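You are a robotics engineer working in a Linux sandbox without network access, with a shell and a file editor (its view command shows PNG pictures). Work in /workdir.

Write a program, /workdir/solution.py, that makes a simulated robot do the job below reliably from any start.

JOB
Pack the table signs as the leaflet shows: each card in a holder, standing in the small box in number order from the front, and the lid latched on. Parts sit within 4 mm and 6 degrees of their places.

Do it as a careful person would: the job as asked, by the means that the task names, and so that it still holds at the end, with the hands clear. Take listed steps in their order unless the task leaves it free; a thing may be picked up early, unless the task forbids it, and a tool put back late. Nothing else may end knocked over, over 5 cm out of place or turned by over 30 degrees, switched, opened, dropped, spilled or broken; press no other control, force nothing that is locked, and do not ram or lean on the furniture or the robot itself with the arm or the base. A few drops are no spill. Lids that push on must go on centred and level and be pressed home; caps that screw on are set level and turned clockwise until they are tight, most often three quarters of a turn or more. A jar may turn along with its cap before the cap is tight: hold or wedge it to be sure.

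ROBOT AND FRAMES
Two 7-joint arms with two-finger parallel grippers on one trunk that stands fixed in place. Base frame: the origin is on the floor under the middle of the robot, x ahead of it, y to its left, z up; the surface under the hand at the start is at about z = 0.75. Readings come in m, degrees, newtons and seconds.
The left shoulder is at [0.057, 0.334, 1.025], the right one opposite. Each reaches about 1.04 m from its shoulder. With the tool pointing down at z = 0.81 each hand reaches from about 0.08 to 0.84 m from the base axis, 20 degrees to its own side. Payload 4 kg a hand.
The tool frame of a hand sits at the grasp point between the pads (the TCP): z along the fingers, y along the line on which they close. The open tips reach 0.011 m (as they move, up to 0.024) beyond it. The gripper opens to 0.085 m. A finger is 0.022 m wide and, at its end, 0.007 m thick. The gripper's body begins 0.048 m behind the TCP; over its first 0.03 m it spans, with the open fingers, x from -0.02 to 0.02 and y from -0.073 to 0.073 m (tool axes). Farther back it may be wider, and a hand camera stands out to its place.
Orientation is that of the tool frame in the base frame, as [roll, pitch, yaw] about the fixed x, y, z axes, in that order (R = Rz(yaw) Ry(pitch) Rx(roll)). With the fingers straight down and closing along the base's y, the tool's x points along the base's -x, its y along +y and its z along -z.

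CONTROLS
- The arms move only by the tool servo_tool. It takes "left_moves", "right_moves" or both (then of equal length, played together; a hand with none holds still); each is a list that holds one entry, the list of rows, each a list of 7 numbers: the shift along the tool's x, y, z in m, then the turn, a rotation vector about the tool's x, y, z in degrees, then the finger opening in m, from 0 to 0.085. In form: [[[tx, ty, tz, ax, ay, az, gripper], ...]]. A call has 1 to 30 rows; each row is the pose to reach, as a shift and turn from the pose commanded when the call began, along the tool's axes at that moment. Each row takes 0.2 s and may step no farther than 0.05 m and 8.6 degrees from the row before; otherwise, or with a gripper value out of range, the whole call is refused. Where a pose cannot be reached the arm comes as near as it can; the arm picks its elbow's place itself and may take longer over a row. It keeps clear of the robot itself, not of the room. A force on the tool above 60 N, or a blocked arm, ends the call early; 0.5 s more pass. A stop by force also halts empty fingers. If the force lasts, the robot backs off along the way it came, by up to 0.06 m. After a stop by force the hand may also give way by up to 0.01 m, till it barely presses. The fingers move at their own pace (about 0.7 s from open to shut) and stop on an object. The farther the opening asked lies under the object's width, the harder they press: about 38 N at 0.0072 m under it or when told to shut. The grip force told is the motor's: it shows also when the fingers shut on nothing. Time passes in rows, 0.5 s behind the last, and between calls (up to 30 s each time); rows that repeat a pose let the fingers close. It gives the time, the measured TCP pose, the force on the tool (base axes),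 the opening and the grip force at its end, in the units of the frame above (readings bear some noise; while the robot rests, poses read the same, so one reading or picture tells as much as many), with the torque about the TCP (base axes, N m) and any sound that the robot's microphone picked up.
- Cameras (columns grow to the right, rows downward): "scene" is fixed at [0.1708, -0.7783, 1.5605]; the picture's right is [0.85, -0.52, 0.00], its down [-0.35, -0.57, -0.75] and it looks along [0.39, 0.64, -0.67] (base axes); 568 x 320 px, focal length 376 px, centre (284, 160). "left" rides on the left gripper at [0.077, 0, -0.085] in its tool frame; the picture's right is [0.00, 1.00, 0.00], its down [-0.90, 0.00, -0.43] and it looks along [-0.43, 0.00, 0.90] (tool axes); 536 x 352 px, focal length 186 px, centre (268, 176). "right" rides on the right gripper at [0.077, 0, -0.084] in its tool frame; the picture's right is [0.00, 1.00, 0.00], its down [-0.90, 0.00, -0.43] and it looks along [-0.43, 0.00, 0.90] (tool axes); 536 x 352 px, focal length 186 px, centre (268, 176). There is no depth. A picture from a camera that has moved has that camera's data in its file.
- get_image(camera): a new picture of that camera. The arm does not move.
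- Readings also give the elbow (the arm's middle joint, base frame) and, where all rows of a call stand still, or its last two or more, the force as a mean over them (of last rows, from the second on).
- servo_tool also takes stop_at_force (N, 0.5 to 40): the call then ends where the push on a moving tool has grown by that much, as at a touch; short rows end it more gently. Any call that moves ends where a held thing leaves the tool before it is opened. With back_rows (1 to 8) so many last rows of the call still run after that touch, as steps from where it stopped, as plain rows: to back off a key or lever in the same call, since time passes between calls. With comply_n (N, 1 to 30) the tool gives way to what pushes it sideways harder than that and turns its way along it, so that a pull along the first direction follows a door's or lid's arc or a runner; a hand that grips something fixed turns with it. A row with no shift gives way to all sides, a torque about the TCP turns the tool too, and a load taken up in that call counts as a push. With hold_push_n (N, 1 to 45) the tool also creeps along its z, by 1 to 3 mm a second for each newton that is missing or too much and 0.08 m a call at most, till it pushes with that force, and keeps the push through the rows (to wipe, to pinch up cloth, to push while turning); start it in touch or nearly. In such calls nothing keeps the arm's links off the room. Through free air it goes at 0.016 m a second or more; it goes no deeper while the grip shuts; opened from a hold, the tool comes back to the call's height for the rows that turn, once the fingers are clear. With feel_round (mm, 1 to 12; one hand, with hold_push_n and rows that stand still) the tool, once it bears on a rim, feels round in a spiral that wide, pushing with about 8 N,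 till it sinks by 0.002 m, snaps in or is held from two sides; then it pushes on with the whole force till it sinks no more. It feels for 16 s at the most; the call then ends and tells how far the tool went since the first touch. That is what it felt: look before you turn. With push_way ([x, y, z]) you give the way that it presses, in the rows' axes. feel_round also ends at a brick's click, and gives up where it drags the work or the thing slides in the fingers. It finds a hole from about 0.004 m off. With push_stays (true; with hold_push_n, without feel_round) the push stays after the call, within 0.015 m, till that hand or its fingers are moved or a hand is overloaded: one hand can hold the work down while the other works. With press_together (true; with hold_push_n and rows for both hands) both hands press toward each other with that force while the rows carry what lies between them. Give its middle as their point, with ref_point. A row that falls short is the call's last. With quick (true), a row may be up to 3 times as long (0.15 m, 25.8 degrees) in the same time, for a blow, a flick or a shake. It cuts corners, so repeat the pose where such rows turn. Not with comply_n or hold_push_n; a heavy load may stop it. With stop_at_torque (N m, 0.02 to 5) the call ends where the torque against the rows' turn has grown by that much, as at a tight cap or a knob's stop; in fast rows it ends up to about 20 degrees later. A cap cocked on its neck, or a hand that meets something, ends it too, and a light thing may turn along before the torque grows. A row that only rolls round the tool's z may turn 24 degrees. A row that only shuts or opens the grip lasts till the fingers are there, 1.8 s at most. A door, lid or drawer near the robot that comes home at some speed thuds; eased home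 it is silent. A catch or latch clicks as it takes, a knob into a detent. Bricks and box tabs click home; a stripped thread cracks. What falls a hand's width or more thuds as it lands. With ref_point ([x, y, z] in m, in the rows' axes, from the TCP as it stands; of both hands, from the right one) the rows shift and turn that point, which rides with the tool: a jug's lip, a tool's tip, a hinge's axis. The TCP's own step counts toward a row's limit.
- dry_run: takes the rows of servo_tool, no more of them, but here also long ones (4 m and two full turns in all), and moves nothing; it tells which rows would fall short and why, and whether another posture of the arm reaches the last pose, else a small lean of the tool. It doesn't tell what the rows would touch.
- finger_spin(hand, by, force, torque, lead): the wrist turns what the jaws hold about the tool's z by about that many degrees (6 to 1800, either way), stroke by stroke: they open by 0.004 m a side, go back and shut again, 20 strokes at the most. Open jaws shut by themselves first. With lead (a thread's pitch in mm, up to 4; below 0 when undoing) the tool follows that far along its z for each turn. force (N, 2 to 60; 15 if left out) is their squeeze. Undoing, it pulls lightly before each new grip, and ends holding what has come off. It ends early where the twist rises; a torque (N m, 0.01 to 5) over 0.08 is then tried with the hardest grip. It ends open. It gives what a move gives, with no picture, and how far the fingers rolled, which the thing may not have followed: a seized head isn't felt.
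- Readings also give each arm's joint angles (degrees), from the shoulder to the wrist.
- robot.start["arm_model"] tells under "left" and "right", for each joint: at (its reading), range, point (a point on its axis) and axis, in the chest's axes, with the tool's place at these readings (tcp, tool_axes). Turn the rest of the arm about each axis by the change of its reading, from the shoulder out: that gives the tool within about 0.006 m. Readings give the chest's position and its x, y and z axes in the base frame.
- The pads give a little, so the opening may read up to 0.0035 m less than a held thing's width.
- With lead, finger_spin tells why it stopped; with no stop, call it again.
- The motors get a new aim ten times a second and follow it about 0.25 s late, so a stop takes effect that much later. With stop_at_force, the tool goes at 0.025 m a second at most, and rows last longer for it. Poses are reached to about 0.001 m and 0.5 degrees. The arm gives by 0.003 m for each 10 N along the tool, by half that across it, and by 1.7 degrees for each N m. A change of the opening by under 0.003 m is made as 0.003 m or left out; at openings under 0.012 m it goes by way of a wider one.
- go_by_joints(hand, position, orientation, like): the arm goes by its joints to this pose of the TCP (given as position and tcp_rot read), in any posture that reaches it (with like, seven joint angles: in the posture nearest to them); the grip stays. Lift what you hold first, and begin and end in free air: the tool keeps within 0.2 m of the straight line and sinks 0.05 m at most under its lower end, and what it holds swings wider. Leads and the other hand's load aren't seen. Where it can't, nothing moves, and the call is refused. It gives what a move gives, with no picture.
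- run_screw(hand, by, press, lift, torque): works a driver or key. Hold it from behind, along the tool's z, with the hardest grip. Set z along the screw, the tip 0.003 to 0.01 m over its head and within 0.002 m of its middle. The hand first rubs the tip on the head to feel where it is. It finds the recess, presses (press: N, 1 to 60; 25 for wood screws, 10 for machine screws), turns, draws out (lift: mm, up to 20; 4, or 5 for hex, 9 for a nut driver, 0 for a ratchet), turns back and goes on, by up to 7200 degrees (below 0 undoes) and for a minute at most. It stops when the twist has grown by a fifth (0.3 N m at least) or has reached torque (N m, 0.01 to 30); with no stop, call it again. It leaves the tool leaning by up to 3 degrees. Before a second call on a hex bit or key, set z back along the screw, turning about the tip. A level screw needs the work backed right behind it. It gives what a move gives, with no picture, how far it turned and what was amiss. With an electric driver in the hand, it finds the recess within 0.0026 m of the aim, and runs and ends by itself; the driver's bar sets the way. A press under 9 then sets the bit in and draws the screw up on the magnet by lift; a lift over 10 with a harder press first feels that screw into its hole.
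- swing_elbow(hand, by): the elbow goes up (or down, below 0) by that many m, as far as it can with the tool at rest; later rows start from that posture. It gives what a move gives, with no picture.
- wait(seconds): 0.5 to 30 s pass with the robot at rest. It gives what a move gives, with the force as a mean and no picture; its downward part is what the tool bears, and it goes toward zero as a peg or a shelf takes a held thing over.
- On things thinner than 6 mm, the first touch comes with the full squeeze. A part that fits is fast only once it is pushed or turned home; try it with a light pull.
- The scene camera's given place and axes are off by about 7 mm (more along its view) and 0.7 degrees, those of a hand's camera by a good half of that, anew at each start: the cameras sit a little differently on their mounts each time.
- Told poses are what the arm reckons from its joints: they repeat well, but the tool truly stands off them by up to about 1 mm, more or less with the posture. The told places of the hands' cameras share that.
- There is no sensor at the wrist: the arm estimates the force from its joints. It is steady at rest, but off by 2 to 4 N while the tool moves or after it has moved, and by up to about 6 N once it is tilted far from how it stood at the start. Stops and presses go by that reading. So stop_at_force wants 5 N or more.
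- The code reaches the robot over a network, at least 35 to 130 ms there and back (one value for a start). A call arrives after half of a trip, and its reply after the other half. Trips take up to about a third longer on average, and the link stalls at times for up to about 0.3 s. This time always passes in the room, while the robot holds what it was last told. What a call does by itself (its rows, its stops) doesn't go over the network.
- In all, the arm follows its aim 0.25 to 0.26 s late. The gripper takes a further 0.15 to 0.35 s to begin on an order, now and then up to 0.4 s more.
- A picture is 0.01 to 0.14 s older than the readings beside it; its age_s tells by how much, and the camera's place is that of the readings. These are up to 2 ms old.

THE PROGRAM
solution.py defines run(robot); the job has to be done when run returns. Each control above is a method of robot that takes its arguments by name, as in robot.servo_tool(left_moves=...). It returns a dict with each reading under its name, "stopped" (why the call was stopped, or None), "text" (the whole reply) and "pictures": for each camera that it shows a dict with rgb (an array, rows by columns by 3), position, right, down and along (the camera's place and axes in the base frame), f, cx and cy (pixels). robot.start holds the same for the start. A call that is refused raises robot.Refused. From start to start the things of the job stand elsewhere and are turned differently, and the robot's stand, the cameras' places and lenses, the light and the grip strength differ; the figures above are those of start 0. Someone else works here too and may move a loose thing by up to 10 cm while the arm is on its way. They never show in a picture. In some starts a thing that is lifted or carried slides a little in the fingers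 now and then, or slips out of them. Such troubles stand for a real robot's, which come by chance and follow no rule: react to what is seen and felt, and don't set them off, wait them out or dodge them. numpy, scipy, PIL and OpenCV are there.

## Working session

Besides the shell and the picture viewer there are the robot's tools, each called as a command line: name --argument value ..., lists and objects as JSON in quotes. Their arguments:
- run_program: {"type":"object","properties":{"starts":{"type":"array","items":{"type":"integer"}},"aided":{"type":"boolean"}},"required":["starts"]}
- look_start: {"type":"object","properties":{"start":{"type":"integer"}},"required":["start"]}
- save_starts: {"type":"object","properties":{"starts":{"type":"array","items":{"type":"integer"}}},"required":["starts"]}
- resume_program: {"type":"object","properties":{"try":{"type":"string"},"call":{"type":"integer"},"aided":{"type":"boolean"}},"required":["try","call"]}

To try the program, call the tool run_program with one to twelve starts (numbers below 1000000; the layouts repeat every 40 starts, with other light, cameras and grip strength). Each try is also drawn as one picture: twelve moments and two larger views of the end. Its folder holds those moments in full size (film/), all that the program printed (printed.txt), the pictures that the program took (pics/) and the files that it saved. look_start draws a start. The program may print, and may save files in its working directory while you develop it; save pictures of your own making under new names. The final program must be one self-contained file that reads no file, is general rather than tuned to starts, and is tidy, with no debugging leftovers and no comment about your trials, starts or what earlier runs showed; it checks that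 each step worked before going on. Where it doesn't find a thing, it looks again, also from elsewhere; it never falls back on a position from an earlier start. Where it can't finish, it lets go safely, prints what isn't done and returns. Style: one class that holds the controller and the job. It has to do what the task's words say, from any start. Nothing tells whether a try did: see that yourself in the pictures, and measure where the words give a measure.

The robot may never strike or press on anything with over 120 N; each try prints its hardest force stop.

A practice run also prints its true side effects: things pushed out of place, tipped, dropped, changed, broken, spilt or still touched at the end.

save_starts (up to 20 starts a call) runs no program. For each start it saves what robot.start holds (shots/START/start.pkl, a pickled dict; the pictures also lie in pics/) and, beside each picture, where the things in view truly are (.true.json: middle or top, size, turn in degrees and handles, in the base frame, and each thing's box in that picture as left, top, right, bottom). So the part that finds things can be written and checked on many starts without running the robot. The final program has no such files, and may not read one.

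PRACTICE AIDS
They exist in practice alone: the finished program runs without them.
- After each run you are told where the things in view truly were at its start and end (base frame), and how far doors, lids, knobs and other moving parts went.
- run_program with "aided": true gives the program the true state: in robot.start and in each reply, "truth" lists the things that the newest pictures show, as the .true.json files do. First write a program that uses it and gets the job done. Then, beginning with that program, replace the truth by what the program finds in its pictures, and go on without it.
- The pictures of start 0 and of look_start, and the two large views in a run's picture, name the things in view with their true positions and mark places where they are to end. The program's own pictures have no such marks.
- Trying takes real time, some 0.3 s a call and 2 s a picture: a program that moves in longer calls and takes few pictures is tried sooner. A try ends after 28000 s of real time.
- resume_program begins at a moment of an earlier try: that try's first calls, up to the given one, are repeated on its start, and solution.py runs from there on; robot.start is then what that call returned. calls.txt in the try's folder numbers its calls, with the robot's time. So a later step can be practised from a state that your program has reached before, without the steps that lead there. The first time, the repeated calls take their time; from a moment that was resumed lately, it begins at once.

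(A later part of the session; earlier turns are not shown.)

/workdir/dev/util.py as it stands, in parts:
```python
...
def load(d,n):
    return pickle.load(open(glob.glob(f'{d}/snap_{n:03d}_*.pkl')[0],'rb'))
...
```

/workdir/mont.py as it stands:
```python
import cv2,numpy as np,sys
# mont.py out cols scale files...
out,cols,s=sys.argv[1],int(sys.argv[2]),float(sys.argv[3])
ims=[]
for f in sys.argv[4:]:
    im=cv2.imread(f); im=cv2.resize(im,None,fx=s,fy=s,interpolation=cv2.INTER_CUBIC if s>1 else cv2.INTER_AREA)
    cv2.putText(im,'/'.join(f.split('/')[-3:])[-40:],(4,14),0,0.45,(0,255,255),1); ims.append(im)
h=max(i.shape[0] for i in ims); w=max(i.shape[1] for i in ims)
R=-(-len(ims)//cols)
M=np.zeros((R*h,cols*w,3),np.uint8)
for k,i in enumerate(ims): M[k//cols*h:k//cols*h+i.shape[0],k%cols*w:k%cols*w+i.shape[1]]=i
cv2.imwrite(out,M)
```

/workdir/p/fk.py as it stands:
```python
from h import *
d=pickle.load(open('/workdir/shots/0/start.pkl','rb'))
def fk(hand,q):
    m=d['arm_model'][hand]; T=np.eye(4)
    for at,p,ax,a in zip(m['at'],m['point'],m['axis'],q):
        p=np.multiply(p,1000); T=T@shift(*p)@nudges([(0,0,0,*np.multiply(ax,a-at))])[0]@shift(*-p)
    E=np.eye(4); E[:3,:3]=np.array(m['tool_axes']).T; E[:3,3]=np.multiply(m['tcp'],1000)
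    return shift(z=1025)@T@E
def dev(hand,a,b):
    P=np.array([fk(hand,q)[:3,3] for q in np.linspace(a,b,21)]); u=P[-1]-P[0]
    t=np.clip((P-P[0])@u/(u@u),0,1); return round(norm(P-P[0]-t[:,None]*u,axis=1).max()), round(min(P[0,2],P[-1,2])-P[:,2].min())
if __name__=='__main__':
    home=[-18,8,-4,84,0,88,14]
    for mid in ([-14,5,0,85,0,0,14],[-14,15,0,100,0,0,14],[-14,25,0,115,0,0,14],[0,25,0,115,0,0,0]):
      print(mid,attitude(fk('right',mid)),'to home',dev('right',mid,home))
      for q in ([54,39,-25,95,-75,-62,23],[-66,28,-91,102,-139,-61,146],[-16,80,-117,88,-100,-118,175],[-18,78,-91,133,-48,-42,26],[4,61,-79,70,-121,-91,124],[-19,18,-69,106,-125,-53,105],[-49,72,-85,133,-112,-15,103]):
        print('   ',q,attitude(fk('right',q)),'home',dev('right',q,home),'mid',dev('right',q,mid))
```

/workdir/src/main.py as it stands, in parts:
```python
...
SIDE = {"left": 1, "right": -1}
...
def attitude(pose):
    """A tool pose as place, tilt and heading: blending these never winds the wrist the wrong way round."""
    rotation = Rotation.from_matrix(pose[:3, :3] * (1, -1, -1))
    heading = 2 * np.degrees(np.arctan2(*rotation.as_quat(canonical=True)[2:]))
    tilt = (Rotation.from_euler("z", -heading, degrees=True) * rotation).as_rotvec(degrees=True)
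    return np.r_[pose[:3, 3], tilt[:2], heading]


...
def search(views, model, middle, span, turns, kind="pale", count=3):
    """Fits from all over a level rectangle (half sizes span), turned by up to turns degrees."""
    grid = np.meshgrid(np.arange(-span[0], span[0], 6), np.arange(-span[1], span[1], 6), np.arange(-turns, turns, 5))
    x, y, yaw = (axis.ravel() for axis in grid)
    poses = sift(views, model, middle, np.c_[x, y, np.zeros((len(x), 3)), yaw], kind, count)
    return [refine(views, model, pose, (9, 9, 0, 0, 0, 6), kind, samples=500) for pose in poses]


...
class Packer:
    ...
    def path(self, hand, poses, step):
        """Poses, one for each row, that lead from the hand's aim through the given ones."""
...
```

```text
truly, parts that move: brown kit box left side turns from 90 (shut) to 0 (open) degrees: 0 at the start, 0 to 0 on the way, 0 at the end; brown kit box left back ear turns from 90 (shut) to 0 (open) degrees: 0 at the start, 0 to 0 on the way, 0 at the end; brown kit box left front ear turns from 90 (shut) to 0 (open) degrees: -0 at the start, -0 to -0 on the way, -0 at the end; brown kit box left lid wing turns from 90 (shut) to 0 (open) degrees: 0 at the start, 0 to 0 on the way, 0 at the end; brown kit box back wall turns from 90 (shut) to 0 (open) degrees: -0 at the start, -0 to -0 on the way, -0 at the end; brown kit box front wall turns from 90 (shut) to 0 (open) degrees: -0 at the start, -0 to -0 on the way, -0 at the end; brown kit box wall top turns from 90 (shut) to 0 (open) degrees: -0 at the start, -0 to -0 on the way, -0 at the end; right latch of the small box turns from 0 (shut) to 158 (open) degrees: 158 at the start, 157.6 to 158 on the way, 157.6 at the end
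  (call 8, picture 0)
  high touch seat 69.9 call 93
  (call 104, picture 26)
DROP red [-62.0, 14.0, 114.0] call 155 picture 41 [([-43.0, 2.0, 40.0], 28, -91)]
Trouble: dropped.
  (call 155, picture 41)
  thud release call 190
DROP yellow [-86.0, 223.0, 127.0] call 193 picture 51 [([-54.0, 202.0, 1.0], 90, -130)]
Trouble: dropped.
  (call 193, picture 51)
DROP green [-1.0, 56.0, 116.0] call 304 picture 72 [([18.0, 30.0, 88.0], 95, -128)]
Trouble: dropped.
  (call 304, picture 72)
  askew 0.75 [19, 29, 88] 94 true [([18, 29, 88], 95)] call 317 picture 78
  (call 326, picture 80)
  askew 0.80 [18, 37, 88] 94 true [([18, 37, 88], 96)] call 339 picture 86
  (call 348, picture 88)
  askew 0.78 [25, 66, 94] 98 true [([24, 66, 93], 99)] call 361 picture 94
Trouble: no hand can get at the fallen card.
  (call 361, picture 94)
  askew 0.80 [25, 66, 93] 98 true [([24, 66, 93], 99)] call 374 picture 100
Trouble: no hand can get at the fallen card.
  (call 374, picture 100)
  askew 0.82 [25, 66, 93] 98 true [([24, 67, 93], 99)] call 387 picture 106
Trouble: no hand can get at the fallen card.
  (call 387, picture 106)
  askew 0.79 [25, 66, 93] 98 true [([24, 66, 93], 99)] call 400 picture 112
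Trouble: no hand can get at the fallen card.
  (call 400, picture 112)
  askew 0.73 [26, 66, 93] 99 true [([24, 66, 93], 99)] call 413 picture 118
Trouble: no hand can get at the fallen card.
  (call 413, picture 118)
  askew 0.82 [25, 66, 93] 98 true [([24, 67, 93], 99)] call 426 picture 124
Trouble: no hand can get at the fallen card.
  (call 426, picture 124)
  askew 0.78 [25, 66, 94] 98 true [([24, 67, 93], 99)] call 439 picture 130
Trouble: no hand can get at the fallen card.
Not done: the green card is not in its holder, nor is what comes after that.
t 901.7 calls 440 pictures 130

start 23: the program ran to its end; ended at 711 s after 305 calls; force stops 0; side effects: none; picture: runs/067_start23/film.png
truly, at the start (base frame, m): small clear box middle [0.568, -0.044, 0.797], turned -89.0 degrees; lid with the black handle middle [0.594, -0.287, 0.769], turned -94.0 degrees; acrylic sign holder middle [0.473, 0.172, 0.781], turned -87.0 degrees; red table card middle [0.634, 0.391, 0.791], turned 8.0 degrees; acrylic sign holder middle [0.549, 0.173, 0.781], turned -91.0 degrees; yellow table card middle [0.643, 0.331, 0.791], turned 8.0 degrees; acrylic sign holder middle [0.612, 0.197, 0.781], turned -90.0 degrees; green table card middle [0.63, 0.42, 0.791], turned 8.0 degrees; acrylic sign holder middle [0.702, 0.194, 0.781], turned -59.0 degrees; blue table card middle [0.639, 0.357, 0.791], turned 8.0 degrees; right latch of the small box middle [0.569, -0.157, 0.81], turned to 158.0 degrees (shut 0.0, open 158.0); left latch of the small box middle [0.566, 0.07, 0.81], turned to 158.0 degrees (shut 0.0, open 158.0); marker pack middle [0.515, 0.485, 0.759], turned -3.0 degrees; card rack middle [0.636, 0.374, 0.76], turned 8.0 degrees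; table sign leaflet middle [0.801, -0.182, 0.895], turned -92.0 degrees
truly, at the end (base frame, m): small clear box middle [0.568, -0.044, 0.797], turned -89.0 degrees; lid with the black handle middle [0.594, -0.287, 0.769], turned -94.0 degrees; acrylic sign holder middle [0.547, -0.044, 0.785], turned -90.0 degrees; red table card middle [0.547, -0.022, 0.826], turned -122.0 degrees; acrylic sign holder middle [0.63, -0.043, 0.785], turned -89.0 degrees; yellow table card middle [0.642, 0.333, 0.791], turned 8.0 degrees; acrylic sign holder middle [0.506, -0.045, 0.785], turned -89.0 degrees; green table card middle [0.629, 0.422, 0.791], turned 8.0 degrees; acrylic sign holder middle [0.588, -0.043, 0.785], turned -90.0 degrees; blue table card middle [0.638, 0.364, 0.791], turned 8.0 degrees; marker pack middle [0.515, 0.485, 0.759], turned -3.0 degrees; brown kit box left front ear middle [0.467, 0.641, 0.751], turned to -0.0 degrees (shut 90.0, open 0.0); brown kit box inner wall middle [0.59, 0.581, 0.751], turned to -0.0 degrees (shut 90.0, open 0.0); brown kit box wall top middle [0.59, 0.61, 0.751], turned to -0.0 degrees (shut 90.0, open 0.0); brown kit box front wall middle [0.59, 0.64, 0.751], turned to -0.0 degrees (shut 90.0, open 0.0); red timer middle [0.665, 0.485, 0.759], turned -95.0 degrees
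truly, parts that move: right latch of the small box turns from 0 (shut) to 158 (open) degrees: 158 at the start, 157.9 to 158 on the way, 157.9 at the end; left latch of the small box turns from 0 (shut) to 158 (open) degrees: 158 at the start, 157.9 to 158 on the way, 157.9 at the end; brown kit box inner wall turns from 90 (shut) to 0 (open) degrees: -0 at the start, -0 to -0 on the way, -0 at the end; brown kit box left front ear turns from 90 (shut) to 0 (open) degrees: -0 at the start, -0 to -0 on the way, -0 at the end; brown kit box wall top turns from 90 (shut) to 0 (open) degrees: -0 at the start, -0 to -0 on the way, -0 at the end; brown kit box front wall turns from 90 (shut) to 0 (open) degrees: -0 at the start, -0 to -0 on the way, -0 at the end
  (call 8, picture 0)
  rescue [-13.6 222.6  39.3] [ 6.2 12.  88. ] left [555.1 186.2 824.5  -6.1 -12.  -92.7] call 21 picture 6
  high touch put_aside 22.4 call 31
  (call 40, picture 9)
  (call 136, picture 36)
DROP red [-46.0, 48.0, 115.0] call 187 picture 51 [([-20.0, 22.0, 76.0], 57, -122)]
Trouble: dropped.
  (call 187, picture 51)
  askew 0.20 [64, 489, 7] 112 true [([-20, 22, 76], 57)] call 200 picture 57
Trouble: the red card is not to be seen.
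  (call 200, picture 57)
  askew 0.23 [79, 375, 39] 0 true [([-21, 22, 76], 57)] call 213 picture 63
Trouble: the red card is not to be seen.
  (call 213, picture 63)
  askew 0.23 [-25, 7, 107] 140 true [([-21, 22, 76], 57)] call 226 picture 69
Trouble: the red card is not to be seen.
  (call 226, picture 69)
  askew 0.18 [78, 432, 12] 105 true [([-20, 22, 76], 57)] call 239 picture 75
Trouble: the red card is not to be seen.
  (call 239, picture 75)
  askew 0.18 [84, 392, 23] 129 true [([-21, 22, 75], 57)] call 252 picture 81
Trouble: the red card is not to be seen.
  (call 252, picture 81)
  askew 0.19 [4, -5, 92] 129 true [([-20, 22, 76], 57)] call 265 picture 87
Trouble: the red card is not to be seen.
  (call 265, picture 87)
  askew 0.20 [62, 489, 6] 112 true [([-21, 22, 76], 57)] call 278 picture 93
Trouble: the red card is not to be seen.
  (call 278, picture 93)
  askew 0.22 [79, 376, 39] 0 true [([-21, 22, 76], 57)] call 291 picture 99
Trouble: the red card is not to be seen.
  (call 291, picture 99)
  askew 0.22 [-25, 10, 101] 141 true [([-20, 22, 76], 57)] call 304 picture 105
Trouble: the red card is not to be seen.
Not done: the red card is not in its holder, nor is what comes after that.
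t 710.7 calls 305 pictures 105

start 24: the program ran to its end; ended at 577 s after 247 calls; force stops 0; side effects: sign card on the floor; picture: runs/067_start24/film.png
truly, at the start (base frame, m): small clear box middle [0.662, -0.168, 0.797], turned -88.0 degrees; lid with the black handle middle [0.674, -0.471, 0.769], turned 37.0 degrees; acrylic sign holder middle [0.557, 0.044, 0.781], turned -74.0 degrees; red table card middle [0.681, 0.223, 0.791], turned -11.0 degrees; acrylic sign holder middle [0.645, 0.044, 0.781], turned -81.0 degrees; yellow table card middle [0.67, 0.164, 0.791], turned -11.0 degrees; acrylic sign holder middle [0.727, 0.045, 0.781], turned -87.0 degrees; green table card middle [0.687, 0.253, 0.791], turned -11.0 degrees; acrylic sign holder middle [0.812, 0.036, 0.781], turned -85.0 degrees; blue table card middle [0.675, 0.19, 0.791], turned -11.0 degrees; right latch of the small box middle [0.666, -0.281, 0.81], turned to 158.0 degrees (shut 0.0, open 158.0); left latch of the small box middle [0.658, -0.054, 0.81], turned to 158.0 degrees (shut 0.0, open 158.0)
truly, at the end (base frame, m): small clear box middle [0.662, -0.167, 0.797], turned -88.0 degrees; lid with the black handle middle [0.674, -0.471, 0.769], turned 37.0 degrees; acrylic sign holder middle [0.642, -0.167, 0.785], turned -88.0 degrees; red table card middle [0.337, -0.052, 0.001], turned -31.0 degrees; acrylic sign holder middle [0.724, -0.166, 0.785], turned -89.0 degrees; yellow table card middle [0.669, 0.167, 0.791], turned -12.0 degrees; acrylic sign holder middle [0.6, -0.17, 0.785], turned -88.0 degrees; green table card middle [0.688, 0.257, 0.791], turned -12.0 degrees; acrylic sign holder middle [0.683, -0.166, 0.785],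 turned -88.0 degrees; blue table card middle [0.676, 0.198, 0.791], turned -12.0 degrees; brown kit box left front ear middle [0.567, 0.491, 0.751], turned to -0.0 degrees (shut 90.0, open 0.0); brown kit box left side middle [0.567, 0.613, 0.751], turned to 0.0 degrees (shut 90.0, open 0.0); marker pack middle [0.615, 0.335, 0.759], turned -3.0 degrees; brown kit box front wall middle [0.69, 0.49, 0.751], turned to -0.0 degrees (shut 90.0, open 0.0); brown kit box wall top middle [0.69, 0.46, 0.751], turned to -0.0 degrees (shut 90.0, open 0.0); brown kit box inner wall middle [0.69, 0.431, 0.751], turned to -0.0 degrees (shut 90.0, open 0.0)
truly, parts that move: right latch of the small box turns from 0 (shut) to 158 (open) degrees: 158 at the start, 157.8 to 158 on the way, 157.8 at the end; left latch of the small box turns from 0 (shut) to 158 (open) degrees: 158 at the start, 157.8 to 158 on the way, 157.8 at the end; brown kit box left front ear turns from 90 (shut) to 0 (open) degrees: -0 at the start, -0 to -0 on the way, -0 at the end; brown kit box inner wall turns from 90 (shut) to 0 (open) degrees: -0 at the start, -0 to -0 on the way, -0 at the end; brown kit box wall top turns from 90 (shut) to 0 (open) degrees: -0 at the start, -0 to -0 on the way, -0 at the end; brown kit box front wall turns from 90 (shut) to 0 (open) degrees: -0 at the start, -0 to -0 on the way, -0 at the end; brown kit box left side turns from 90 (shut) to 0 (open) degrees: 0 at the start, 0 to 0 on the way, 0 at the end
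  (call 8, picture 0)
DROP red [-49.0, 80.0, 114.0] call 120 picture 30 [([-78.0, 55.0, 97.0], 90, -56)]
Trouble: dropped.
  (call 120, picture 30)
  askew 0.81 [-78, 55, 98] 89 true [([-78, 55, 97], 90)] call 133 picture 36
  thud rake call 137
  (call 142, picture 38)
  askew 0.17 [87, 501, 37] 129 true [([-321, 126, -748], 90)] call 155 picture 44
Trouble: the red card is not to be seen.
  (call 155, picture 44)
  askew 0.15 [155, 491, 41] 119 true [([-321, 126, -748], 90)] call 168 picture 50
Trouble: the red card is not to be seen.
  (call 168, picture 50)
  askew 0.15 [83, 500, 34] 135 true [([-321, 126, -748], 90)] call 181 picture 56
Trouble: the red card is not to be seen.
  (call 181, picture 56)
  askew 0.17 [86, 501, 39] 128 true [([-320, 127, -748], 90)] call 194 picture 62
Trouble: the red card is not to be seen.
  (call 194, picture 62)
  askew 0.15 [86, 511, 16] 104 true [([-320, 127, -748], 90)] call 207 picture 68
Trouble: the red card is not to be seen.
  (call 207, picture 68)
  askew 0.14 [82, 499, 35] 135 true [([-321, 126, -748], 90)] call 220 picture 74
Trouble: the red card is not to be seen.
  (call 220, picture 74)
  askew 0.18 [119, 495, 34] 123 true [([-320, 127, -748], 90)] call 233 picture 80
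Trouble: the red card is not to be seen.
  (call 233, picture 80)
  askew 0.14 [81, 502, 26] 75 true [([-320, 126, -748], 90)] call 246 picture 86
Trouble: the red card is not to be seen.
Not done: the red card is not in its holder, nor is what comes after that.
t 577.0 calls 247 pictures 86

start 25: the program ran to its end; ended at 973 s after 500 calls; force stops 0; side effects: none; picture: runs/067_start25/film.png
truly, at the start (base frame, m): small clear box middle [0.599, -0.182, 0.797], turned -78.0 degrees; lid with the black handle middle [0.615, -0.458, 0.769], turned -105.0 degrees; acrylic sign holder middle [0.516, 0.044, 0.781], turned -86.0 degrees; red table card middle [0.559, 0.223, 0.791], turned 0.0 degrees; acrylic sign holder middle [0.596, 0.048, 0.781], turned -92.0 degrees; yellow table card middle [0.559, 0.163, 0.791], turned 0.0 degrees; acrylic sign holder middle [0.676, 0.059, 0.781], turned -90.0 degrees; green table card middle [0.559, 0.253, 0.791], turned 0.0 degrees; acrylic sign holder middle [0.791, -0.02, 0.781], turned -82.0 degrees; blue table card middle [0.559, 0.189, 0.791], turned 0.0 degrees; card rack middle [0.559, 0.206, 0.76], turned 0.0 degrees; right latch of the small box middle [0.621, -0.293, 0.81], turned to 158.0 degrees (shut 0.0, open 158.0); marker pack middle [0.565, 0.335, 0.759], turned -3.0 degrees; left latch of the small box middle [0.576, -0.071, 0.81], turned to 158.0 degrees (shut 0.0, open 158.0); red timer middle [0.715, 0.335, 0.759], turned -95.0 degrees; brown kit box inner wall middle [0.64, 0.431, 0.751], turned to -0.0 degrees (shut 90.0, open 0.0)
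truly, at the end (base frame, m): small clear box middle [0.594, -0.166, 0.797], turned -82.0 degrees; lid with the black handle middle [0.615, -0.458, 0.769], turned -105.0 degrees; red table card middle [0.533, -0.177, 0.793], turned 99.0 degrees; acrylic sign holder middle [0.654, -0.156, 0.785], turned -82.0 degrees; acrylic sign holder middle [0.533, -0.176, 0.785], turned -81.0 degrees; blue table card middle [0.654, -0.156, 0.793], turned -82.0 degrees; brown kit box left front ear middle [0.517, 0.491, 0.751], turned to -0.0 degrees (shut 90.0, open 0.0); brown kit box left side middle [0.517, 0.613, 0.751], turned to 0.0 degrees (shut 90.0, open 0.0); marker pack middle [0.565, 0.335, 0.759], turned -3.0 degrees; brown kit box front wall middle [0.64, 0.49, 0.751], turned to -0.0 degrees (shut 90.0, open 0.0); brown kit box wall top middle [0.64, 0.46, 0.751], turned to -0.0 degrees (shut 90.0, open 0.0); brown kit box inner wall middle [0.64, 0.431, 0.751], turned to -0.0 degrees (shut 90.0, open 0.0); right latch of the small box middle [0.61, -0.279, 0.81], turned to 157.6 degrees (shut 0.0, open 158.0); brown kit box middle [0.64, 0.613, 0.751], turned 0.0 degrees; brown kit box left back ear middle [0.517, 0.736, 0.751], turned to 0.0 degrees (shut 90.0, open 0.0); card rack middle [0.549, 0.213, 0.76], turned -3.0 degrees
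truly, parts that move: right latch of the small box turns from 0 (shut) to 158 (open) degrees: 158 at the start, 157.6 to 158 on the way, 157.6 at the end; left latch of the small box turns from 0 (shut) to 158 (open) degrees: 158 at the start, 157.8 to 158 on the way, 157.9 at the end; brown kit box inner wall turns from 90 (shut) to 0 (open) degrees: -0 at the start, -0 to -0 on the way, -0 at the end; brown kit box left front ear turns from 90 (shut) to 0 (open) degrees: -0 at the start, -0 to -0 on the way, -0 at the end; brown kit box left side turns from 90 (shut) to 0 (open) degrees: 0 at the start, 0 to 0 on the way, 0 at the end; brown kit box wall top turns from 90 (shut) to 0 (open) degrees: -0 at the start, -0 to -0 on the way, -0 at the end; brown kit box front wall turns from 90 (shut) to 0 (open) degrees: -0 at the start, -0 to -0 on the way, -0 at the end; brown kit box left back ear turns from 90 (shut) to 0 (open) degrees: 0 at the start, 0 to 0 on the way, 0 at the end
  (call 9, picture 0)
Trouble: the right hand lost what it held.
  (call 55, picture 14)
  thud release call 129
DROP red [24.0, 172.0, 113.0] call 132 picture 36 [([20.0, 166.0, 1.0], 90, -6)]
Trouble: dropped.
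  (call 132, picture 36)
DROP yellow [-2.0, 58.0, 115.0] call 210 picture 54 [([-33.0, 35.0, 84.0], 93, -58)]
Trouble: dropped.
  (call 210, picture 54)
  askew 0.77 [-33, 34, 86] 92 true [([-33, 35, 84], 93)] call 223 picture 60
  (call 232, picture 62)
  askew 0.77 [-48, 93, 97] 89 true [([-48, 93, 96], 90)] call 245 picture 68
  MISS rake right [-3.3  0.8 -1.   0.1 -0.4  0.2] [579.6 -92.6 863.7   0.1   0.   90. ] [  1.  54. -49.  72.  41.  71.  38.] call 249
  MISS rake right [ 2.6 -1.3  0.8 -0.1  0.3 -0.2] [ 580.4 -100.9  889.7    0.2    0.4   89.8] [  1.  52. -50.  72.  39.  73.  40.] call 251
  (call 256, picture 70)
Trouble: the blue card has been moved.
  (call 365, picture 94)
  askew 0.43 [19, 369, 42] 4 true [([19, 368, 41], 6)] call 379 picture 100
  thud release call 390
DROP blue [25.0, 293.0, 126.0] call 393 picture 103 [([33.0, 313.0, 13.0], 69, -8)]
Trouble: dropped.
  (call 393, picture 103)
  askew 0.86 [34, 313, 16] 69 true [([34, 313, 13], 69)] call 406 picture 109
  (call 416, picture 111)
The signs are packed and the lid is latched.
t 973.1 calls 500 pictures 127
```

```bash
cd /workdir && cat > p/drops.py <<'E'
import glob,re,pickle,sys,os
import numpy as np
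sys.path.insert(0,'/workdir/src')
from main import *
seen=set()
for f in sorted(glob.glob('/workdir/runs/0[3-9]*/printed.txt')):
    d=os.path.dirname(f); L=open(f).read().split('\n')
    ps=None
    for i,l in enumerate(L):
        if 'lost what it held' in l or 'held thing left' in l:
            m=re.search(r'call (\d+)',L[i+1] if i+1<len(L) else '')
            if not m: continue
            call=int(m.group(1))
            J=[x for x in open(d+'/joints.txt')] if os.path.exists(d+'/joints.txt') else []
            who=[x.split()[1] for x in J if x.split()[0].isdigit() and call-3<=int(x.split()[0])<=call]
            if ps is None: ps=[pickle.load(open(p,'rb')) for p in sorted(glob.glob(d+'/v_*.pkl'))]
            after=[p for p in ps if p['call']>call][:6]
            odd={}
            for p in after:
                for t in p['truth'] or []:
                    if p['box'] is None: continue
                    rel=(inv(p['box'])@np.r_[np.multiply(t['centre'],1000),1])[:3].round().astype(int).tolist()
                    if 'table card' in t['name'] and (t['tilt']>9 or not 38<rel[2]<45): odd[t['name'][:5]]=(rel,t['tilt'])
                    if 'holder' in t['name'] and t['tilt']>3: odd['holder']=(rel,t['tilt'])
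            print(os.path.basename(d),call,who,odd)
E
python p/drops.py
```

```text
034_start40 25 [] {}
034_start40 226 [] {}
034_start40 258 [] {'blue ': ([16, 242, 1], 90)}
035_start87 185 ['approach', 'grasp', 'take_card', 'measure_card'] {'blue ': ([77, 295, 1], 90)}
035_start89 48 ['grasp', 'take_holder', 'glide', 'fill_bay'] {'holder': ([63, -2, 40], 20)}
035_start89 88 ['survey', 'park', 'glide', 'fill_bay'] {'holder': ([85, 227, 11], 104)}
039_start86 85 ['grasp', 'take_holder', 'glide', 'glide'] {}
039_start86 86 ['take_holder', 'glide', 'glide', 'survey'] {}
039_start86 109 ['grasp', 'take_holder', 'glide', 'enter_bay'] {}
039_start94 63 ['grasp', 'take_holder', 'glide', 'enter_bay'] {}
046_start101 185 ['approach', 'grasp', 'take_card', 'measure_card'] {'green': ([-24, 334, 1], 90)}
046_start102 220 ['release', 'release', 'park', 'measure_card'] {'blue ': ([-86, 252, 1], 90)}
046_start109 104 ['take_card', 'approach', 'grasp', 'take_card'] {'red t': ([-34, 409, 48], 8)}
051_start2 144 ['pick_up', 'pick_up', 'approach', 'approach'] {'holder': ([-41, 182, 11], 104)}
051_start2 186 ['pick_up', 'pick_up', 'approach', 'approach'] {'holder': ([-6, -2, 15], 104)}
051_start2 206 ['pick_up', 'pick_up', 'approach', 'approach'] {'holder': ([2, -1, 17], 100)}
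051_start7 48 ['approach', 'grasp', 'pick_up', 'put_aside'] {}
061_start16 145 ['take_card', 'approach', 'grasp', 'take_card'] {'red t': ([9, 466, 47], 32)}
061_start8 134 ['grasp', 'lift_holder', 'glide', 'enter_bay'] {}
061_start8 156 ['lift_holder', 'grasp', 'lift_holder', 'glide'] {}
061_start8 157 ['grasp', 'lift_holder', 'glide', 'survey'] {}
061_start8 184 ['grasp', 'lift_holder', 'glide', 'enter_bay'] {}
061_start8 319 ['measure_card', 'measure_card', 'park', 'insert_card'] {'red t': ([-51, 160, 1], 90)}
061_start8 444 ['take_card', 'approach', 'grasp', 'take_card'] {}
067_start20 114 ['measure_card', 'measure_card', 'park', 'insert_card'] {'red t': ([-52, 173, 1], 90)}
067_start25 55 ['enter_bay', 'enter_bay', 'enter_bay', 'set_down'] {}
```

```bash
cd /workdir && grep "flat\|edge\|call" runs/067_start21/log.txt | cut -c1-150 | sed -n '/call 12[0-9]/,$p' | head -24; ls runs/067_start21/ | grep "v_03[5-9].*png"; ls runs/067_start9 | grep "v_03[1-6].*png"; sed -n 153,160p runs/067_start21/joints.txt
```

```text
SURVEY call 120 t 196.4 picture 31
  edge 499.0 lane [659.5  32.8] left [514.5  32.8] -90
  flat right [651.5  -5.7] -100 call 135 picture 37
    call 138 t 230.5 rub [] stopped in row 9 (right hand): the force on the tool changed by as muc
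  flat right [523.5  31.9] -100 call 145 picture 38
    call 148 t 251.9 rub [] stopped in row 10 (left hand): the force on the tool changed by as muc
  flat left [515.7  32.6] -100 call 155 picture 39
    call 158 t 266.4 approach [] stopped in row 2 (left hand): the force on the tool changed by as much
SURVEY call 159 t 267.2 picture 40
  edge 499.0 lane [659.1  33.4] left [514.1  33.4] -90
  flat left [515.4  33.2] -100 call 176 picture 46
    call 178 t 304.2 approach [] stopped in row 2 (left hand): the force on the tool changed by as much
SURVEY call 179 t 305.1 picture 47
  edge 499.0 lane [659.3  33.4] left [514.3  33.3] -90
  flat left [516.   32.9] -100 call 196 picture 53
    call 198 t 345.3 approach [] stopped in row 2 (left hand): the force on the tool changed by as much
SURVEY call 199 t 346.0 picture 54
  edge 500.0 lane [659.6  32.8] left [514.7  32.8] -90
  flat left [515.2  33. ] -100 call 216 picture 60
    call 219 t 385.4 approach [] stopped in row 2 (left hand): the force on the tool changed by as much
SURVEY call 220 t 386.4 picture 61
  edge 499.0 lane [659.1  33.3] left [514.2  33.3] -90
  flat left [515.3  33.4] -100 call 237 picture 67
    call 239 t 426.8 approach [] stopped in row 2 (left hand): the force on the tool changed by as much
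v_035_card_seated.png
v_036_card_seated.png
v_037_see_flat.png
v_038_see_flat.png
v_039_see_flat.png
v_031_survey.png
v_032_survey.png
v_033_survey.png
v_034_survey.png
v_035_card_seated.png
v_036_card_seated.png
153 see_flat [28 42 -6 70  4 68 56] [-52  15 -28  99  -1  62  55]
154 see_flat [ 30  28  -1 102 -10  30  23] [-52  15 -28  99  -1  62  55]
155 see_flat
156 take_flat_card [ 30  28   0 101 -10  32  22] [-52  15 -28  99  -1  62  55]
157 take_flat_card [-15  62 -14 100 -55  58  64] [-52  15 -28  99  -1  62  55]
158 approach [-15  62 -14 100 -56  57  64] [-52  15 -28  99  -1  62  55]
159 approach [-15  62 -14 100 -55  57  64] [-52  15 -28  99  -1  62  55]
160 survey [-16  46 -15 101 -53  66  50] [-52  15 -28  99  -1  62  55]
```

```bash
cd /workdir && python mont.py v/a.png 2 1.3 runs/067_start9/v_035_card_seated.png runs/067_start9/v_036_card_seated.png runs/067_start23/v_056*.png runs/067_start23/v_057*.png
```

```text
(no output)
```

View /workdir/v/a.png

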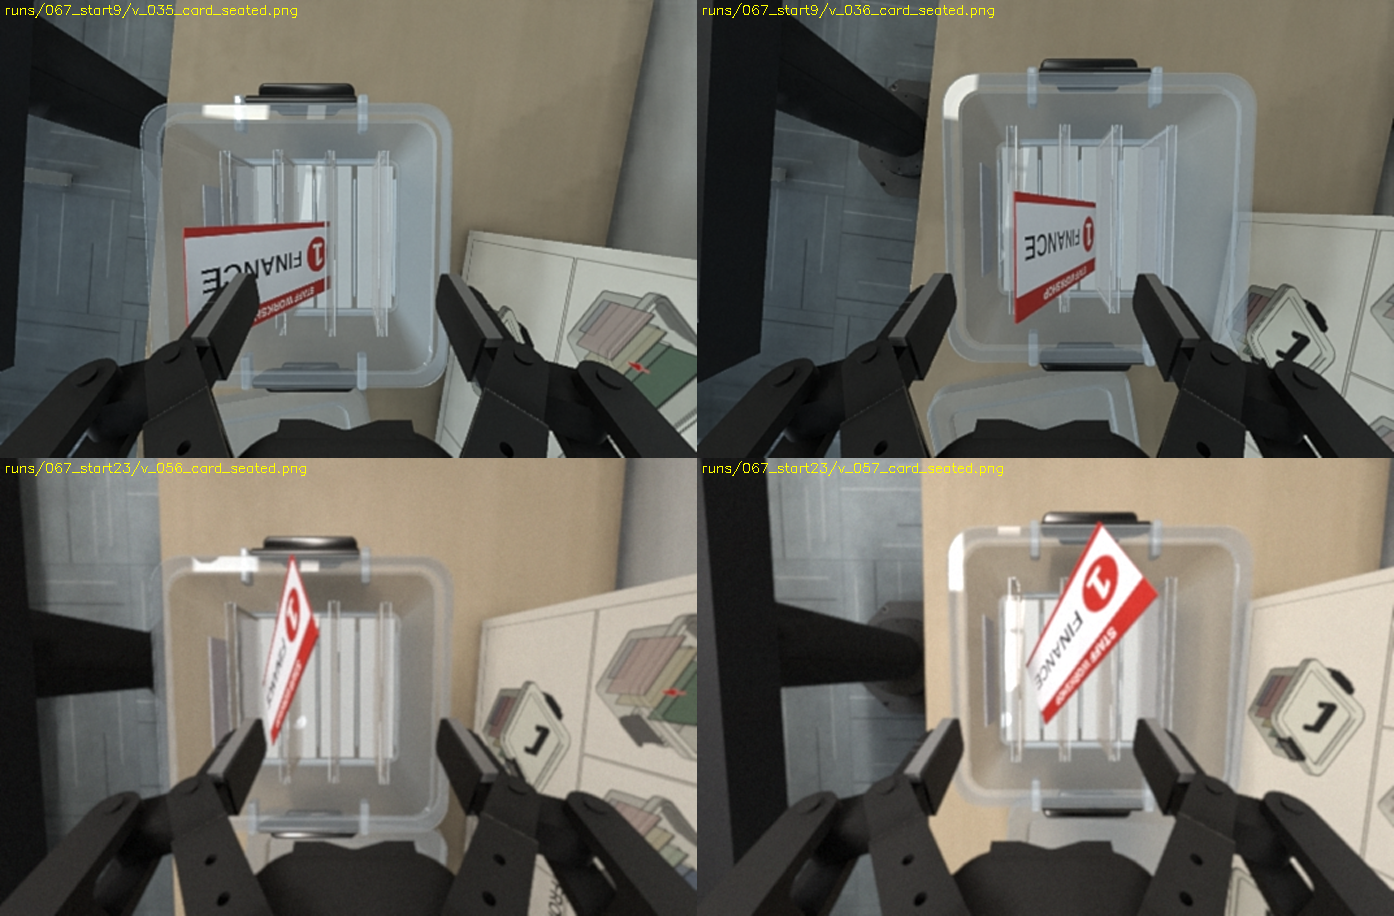

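```bash
cd /workdir/p && cat > t1.py <<'E'
from fk import *
for P in ([0,14,0,98,0,48,0],[5,16,0,96,0,48,-5],[8,18,0,95,0,50,-8]):
  print(P,attitude(fk('left',P)))
P=[5,16,0,96,0,48,-5]
for q in ([-44,68,-107,126,-115,-30,87],[-22,63,-93,109,-102,-24,73],[-40,33,-76,76,32,94,149],[0,21,-38,85,13,79,141],[-162,-46,-136,41,-53,104,98],[-49,46,-83,119,-16,16,-15],[26,65,-61,35,-127,-96,139]):
    print(q,[fk('left',x)[:3,3].round().astype(int).tolist() for x in np.linspace(q,P,5)])
import glob,pickle
for f in sorted(glob.glob('../shots/*/start.pkl'))[:40]:
    s=pickle.load(open(f,'rb')); o=[]
    for h in SIDE:
        Q=np.array([fk(h,x)[:3,3] for x in np.linspace(s[h+'_joint angles'],P,9)]); o+=[Q[0].round().tolist(),Q[:,2].min().round(),Q[:,0].max().round()]
    if min(o[1],o[4])<1020 or max(o[2],o[5])>640: print(f,o)
E
python t1.py
```

```text
[0, 14, 0, 98, 0, 48, 0] [ 559.1  328.6 1024.7   -0.   -20.    -0. ]
[5, 16, 0, 96, 0, 48, -5] [ 571.2  283.9 1021.    -1.7  -19.9   -0. ]
[8, 18, 0, 95, 0, 50, -8] [ 564.7  257.6 1006.4   -2.4  -16.8   -0. ]
[-44, 68, -107, 126, -115, -30, 87] [[381, 29, 1039], [489, -15, 988], [537, -8, 957], [560, 85, 948], [571, 284, 1021]]
[-22, 63, -93, 109, -102, -24, 73] [[467, -98, 1044], [535, -106, 1012], [561, -63, 985], [578, 66, 971], [571, 284, 1021]]
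[-40, 33, -76, 76, 32, 94, 149] [[493, 316, 1099], [505, 280, 1051], [520, 263, 1020], [543, 265, 1009], [571, 284, 1021]]
[0, 21, -38, 85, 13, 79, 141] [[441, 140, 1048], [474, 162, 1033], [508, 193, 1022], [542, 233, 1018], [571, 284, 1021]]
[-162, -46, -136, 41, -53, 104, 98] [[649, 149, 1083], [574, 103, 1230], [512, 191, 1337], [549, 288, 1241], [571, 284, 1021]]
[-49, 46, -83, 119, -16, 16, -15] [[461, 53, 1044], [484, 80, 958], [514, 139, 923], [548, 210, 947], [571, 284, 1021]]
[26, 65, -61, 35, -127, -96, 139] [[574, -87, 933], [806, -38, 1096], [831, -56, 1249], [748, 6, 1159], [571, 284, 1021]]
../shots/0/start.pkl [[490.0, 317.0, 1098.0], np.float64(1009.0), np.float64(571.0), [440.0, -135.0, 1053.0], np.float64(1019.0), np.float64(571.0)]
../shots/1/start.pkl [[430.0, 164.0, 1077.0], np.float64(1017.0), np.float64(571.0), [394.0, -237.0, 1133.0], np.float64(1018.0), np.float64(571.0)]
../shots/13/start.pkl [[434.0, 620.0, 1043.0], np.float64(1021.0), np.float64(571.0), [493.0, -230.0, 1060.0], np.float64(1009.0), np.float64(571.0)]
../shots/14/start.pkl [[500.0, 210.0, 1061.0], np.float64(1019.0), np.float64(571.0), [426.0, -176.0, 1132.0], np.float64(1021.0), np.float64(571.0)]
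../shots/15/start.pkl [[416.0, 197.0, 1113.0], np.float64(1017.0), np.float64(571.0), [444.0, -118.0, 1095.0], np.float64(1021.0), np.float64(571.0)]
../shots/16/start.pkl [[450.0, 91.0, 1058.0], np.float64(1021.0), np.float64(571.0), [411.0, -205.0, 1080.0], np.float64(1019.0), np.float64(571.0)]
../shots/19/start.pkl [[472.0, 329.0, 1100.0], np.float64(1018.0), np.float64(571.0), [447.0, -108.0, 1121.0], np.float64(1021.0), np.float64(571.0)]
../shots/2/start.pkl [[472.0, 269.0, 1043.0], np.float64(1015.0), np.float64(571.0), [446.0, -109.0, 1094.0], np.float64(1021.0), np.float64(571.0)]
../shots/20/start.pkl [[422.0, 636.0, 1040.0], np.float64(1021.0), np.float64(571.0), [491.0, -230.0, 1046.0], np.float64(1006.0), np.float64(571.0)]
../shots/22/start.pkl [[451.0, 598.0, 1049.0], np.float64(1021.0), np.float64(571.0), [392.0, -241.0, 1125.0], np.float64(1015.0), np.float64(571.0)]
../shots/23/start.pkl [[428.0, 336.0, 1113.0], np.float64(994.0), np.float64(571.0), [454.0, -74.0, 1099.0], np.float64(1021.0), np.float64(571.0)]
../shots/25/start.pkl [[492.0, 231.0, 1027.0], np.float64(1004.0), np.float64(571.0), [490.0, -234.0, 1053.0], np.float64(1007.0), np.float64(571.0)]
../shots/28/start.pkl [[431.0, 158.0, 1077.0], np.float64(1017.0), np.float64(571.0), [495.0, -222.0, 1059.0], np.float64(1006.0), np.float64(571.0)]
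../shots/29/start.pkl [[470.0, 271.0, 1076.0], np.float64(1021.0), np.float64(571.0), [509.0, -191.0, 1032.0], np.float64(1010.0), np.float64(571.0)]
../shots/30/start.pkl [[453.0, 80.0, 1092.0], np.float64(1021.0), np.float64(571.0), [476.0, -263.0, 1041.0], np.float64(990.0), np.float64(571.0)]
../shots/33/start.pkl [[449.0, 100.0, 1110.0], np.float64(1021.0), np.float64(571.0), [493.0, -229.0, 1033.0], np.float64(1004.0), np.float64(571.0)]
../shots/36/start.pkl [[490.0, 236.0, 1044.0], np.float64(1021.0), np.float64(571.0), [409.0, -210.0, 1121.0], np.float64(1019.0), np.float64(571.0)]
../shots/38/start.pkl [[436.0, 147.0, 1056.0], np.float64(1021.0), np.float64(571.0), [410.0, -208.0, 1088.0], np.float64(1016.0), np.float64(571.0)]
../shots/39/start.pkl [[489.0, 236.0, 1057.0], np.float64(1021.0), np.float64(571.0), [479.0, -257.0, 1030.0], np.float64(987.0), np.float64(571.0)]
../shots/4/start.pkl [[443.0, 122.0, 1050.0], np.float64(1019.0), np.float64(571.0), [420.0, -186.0, 1091.0], np.float64(1020.0), np.float64(571.0)]
../shots/5/start.pkl [[445.0, 312.0, 1081.0], np.float64(996.0), np.float64(571.0), [446.0, -113.0, 1097.0], np.float64(1021.0), np.float64(571.0)]
../shots/6/start.pkl [[424.0, 633.0, 1047.0], np.float64(1020.0), np.float64(571.0), [412.0, -204.0, 1107.0], np.float64(1018.0), np.float64(571.0)]
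../shots/8/start.pkl [[448.0, 104.0, 1038.0], np.float64(1018.0), np.float64(571.0), [495.0, -224.0, 1036.0], np.float64(1004.0), np.float64(571.0)]
```

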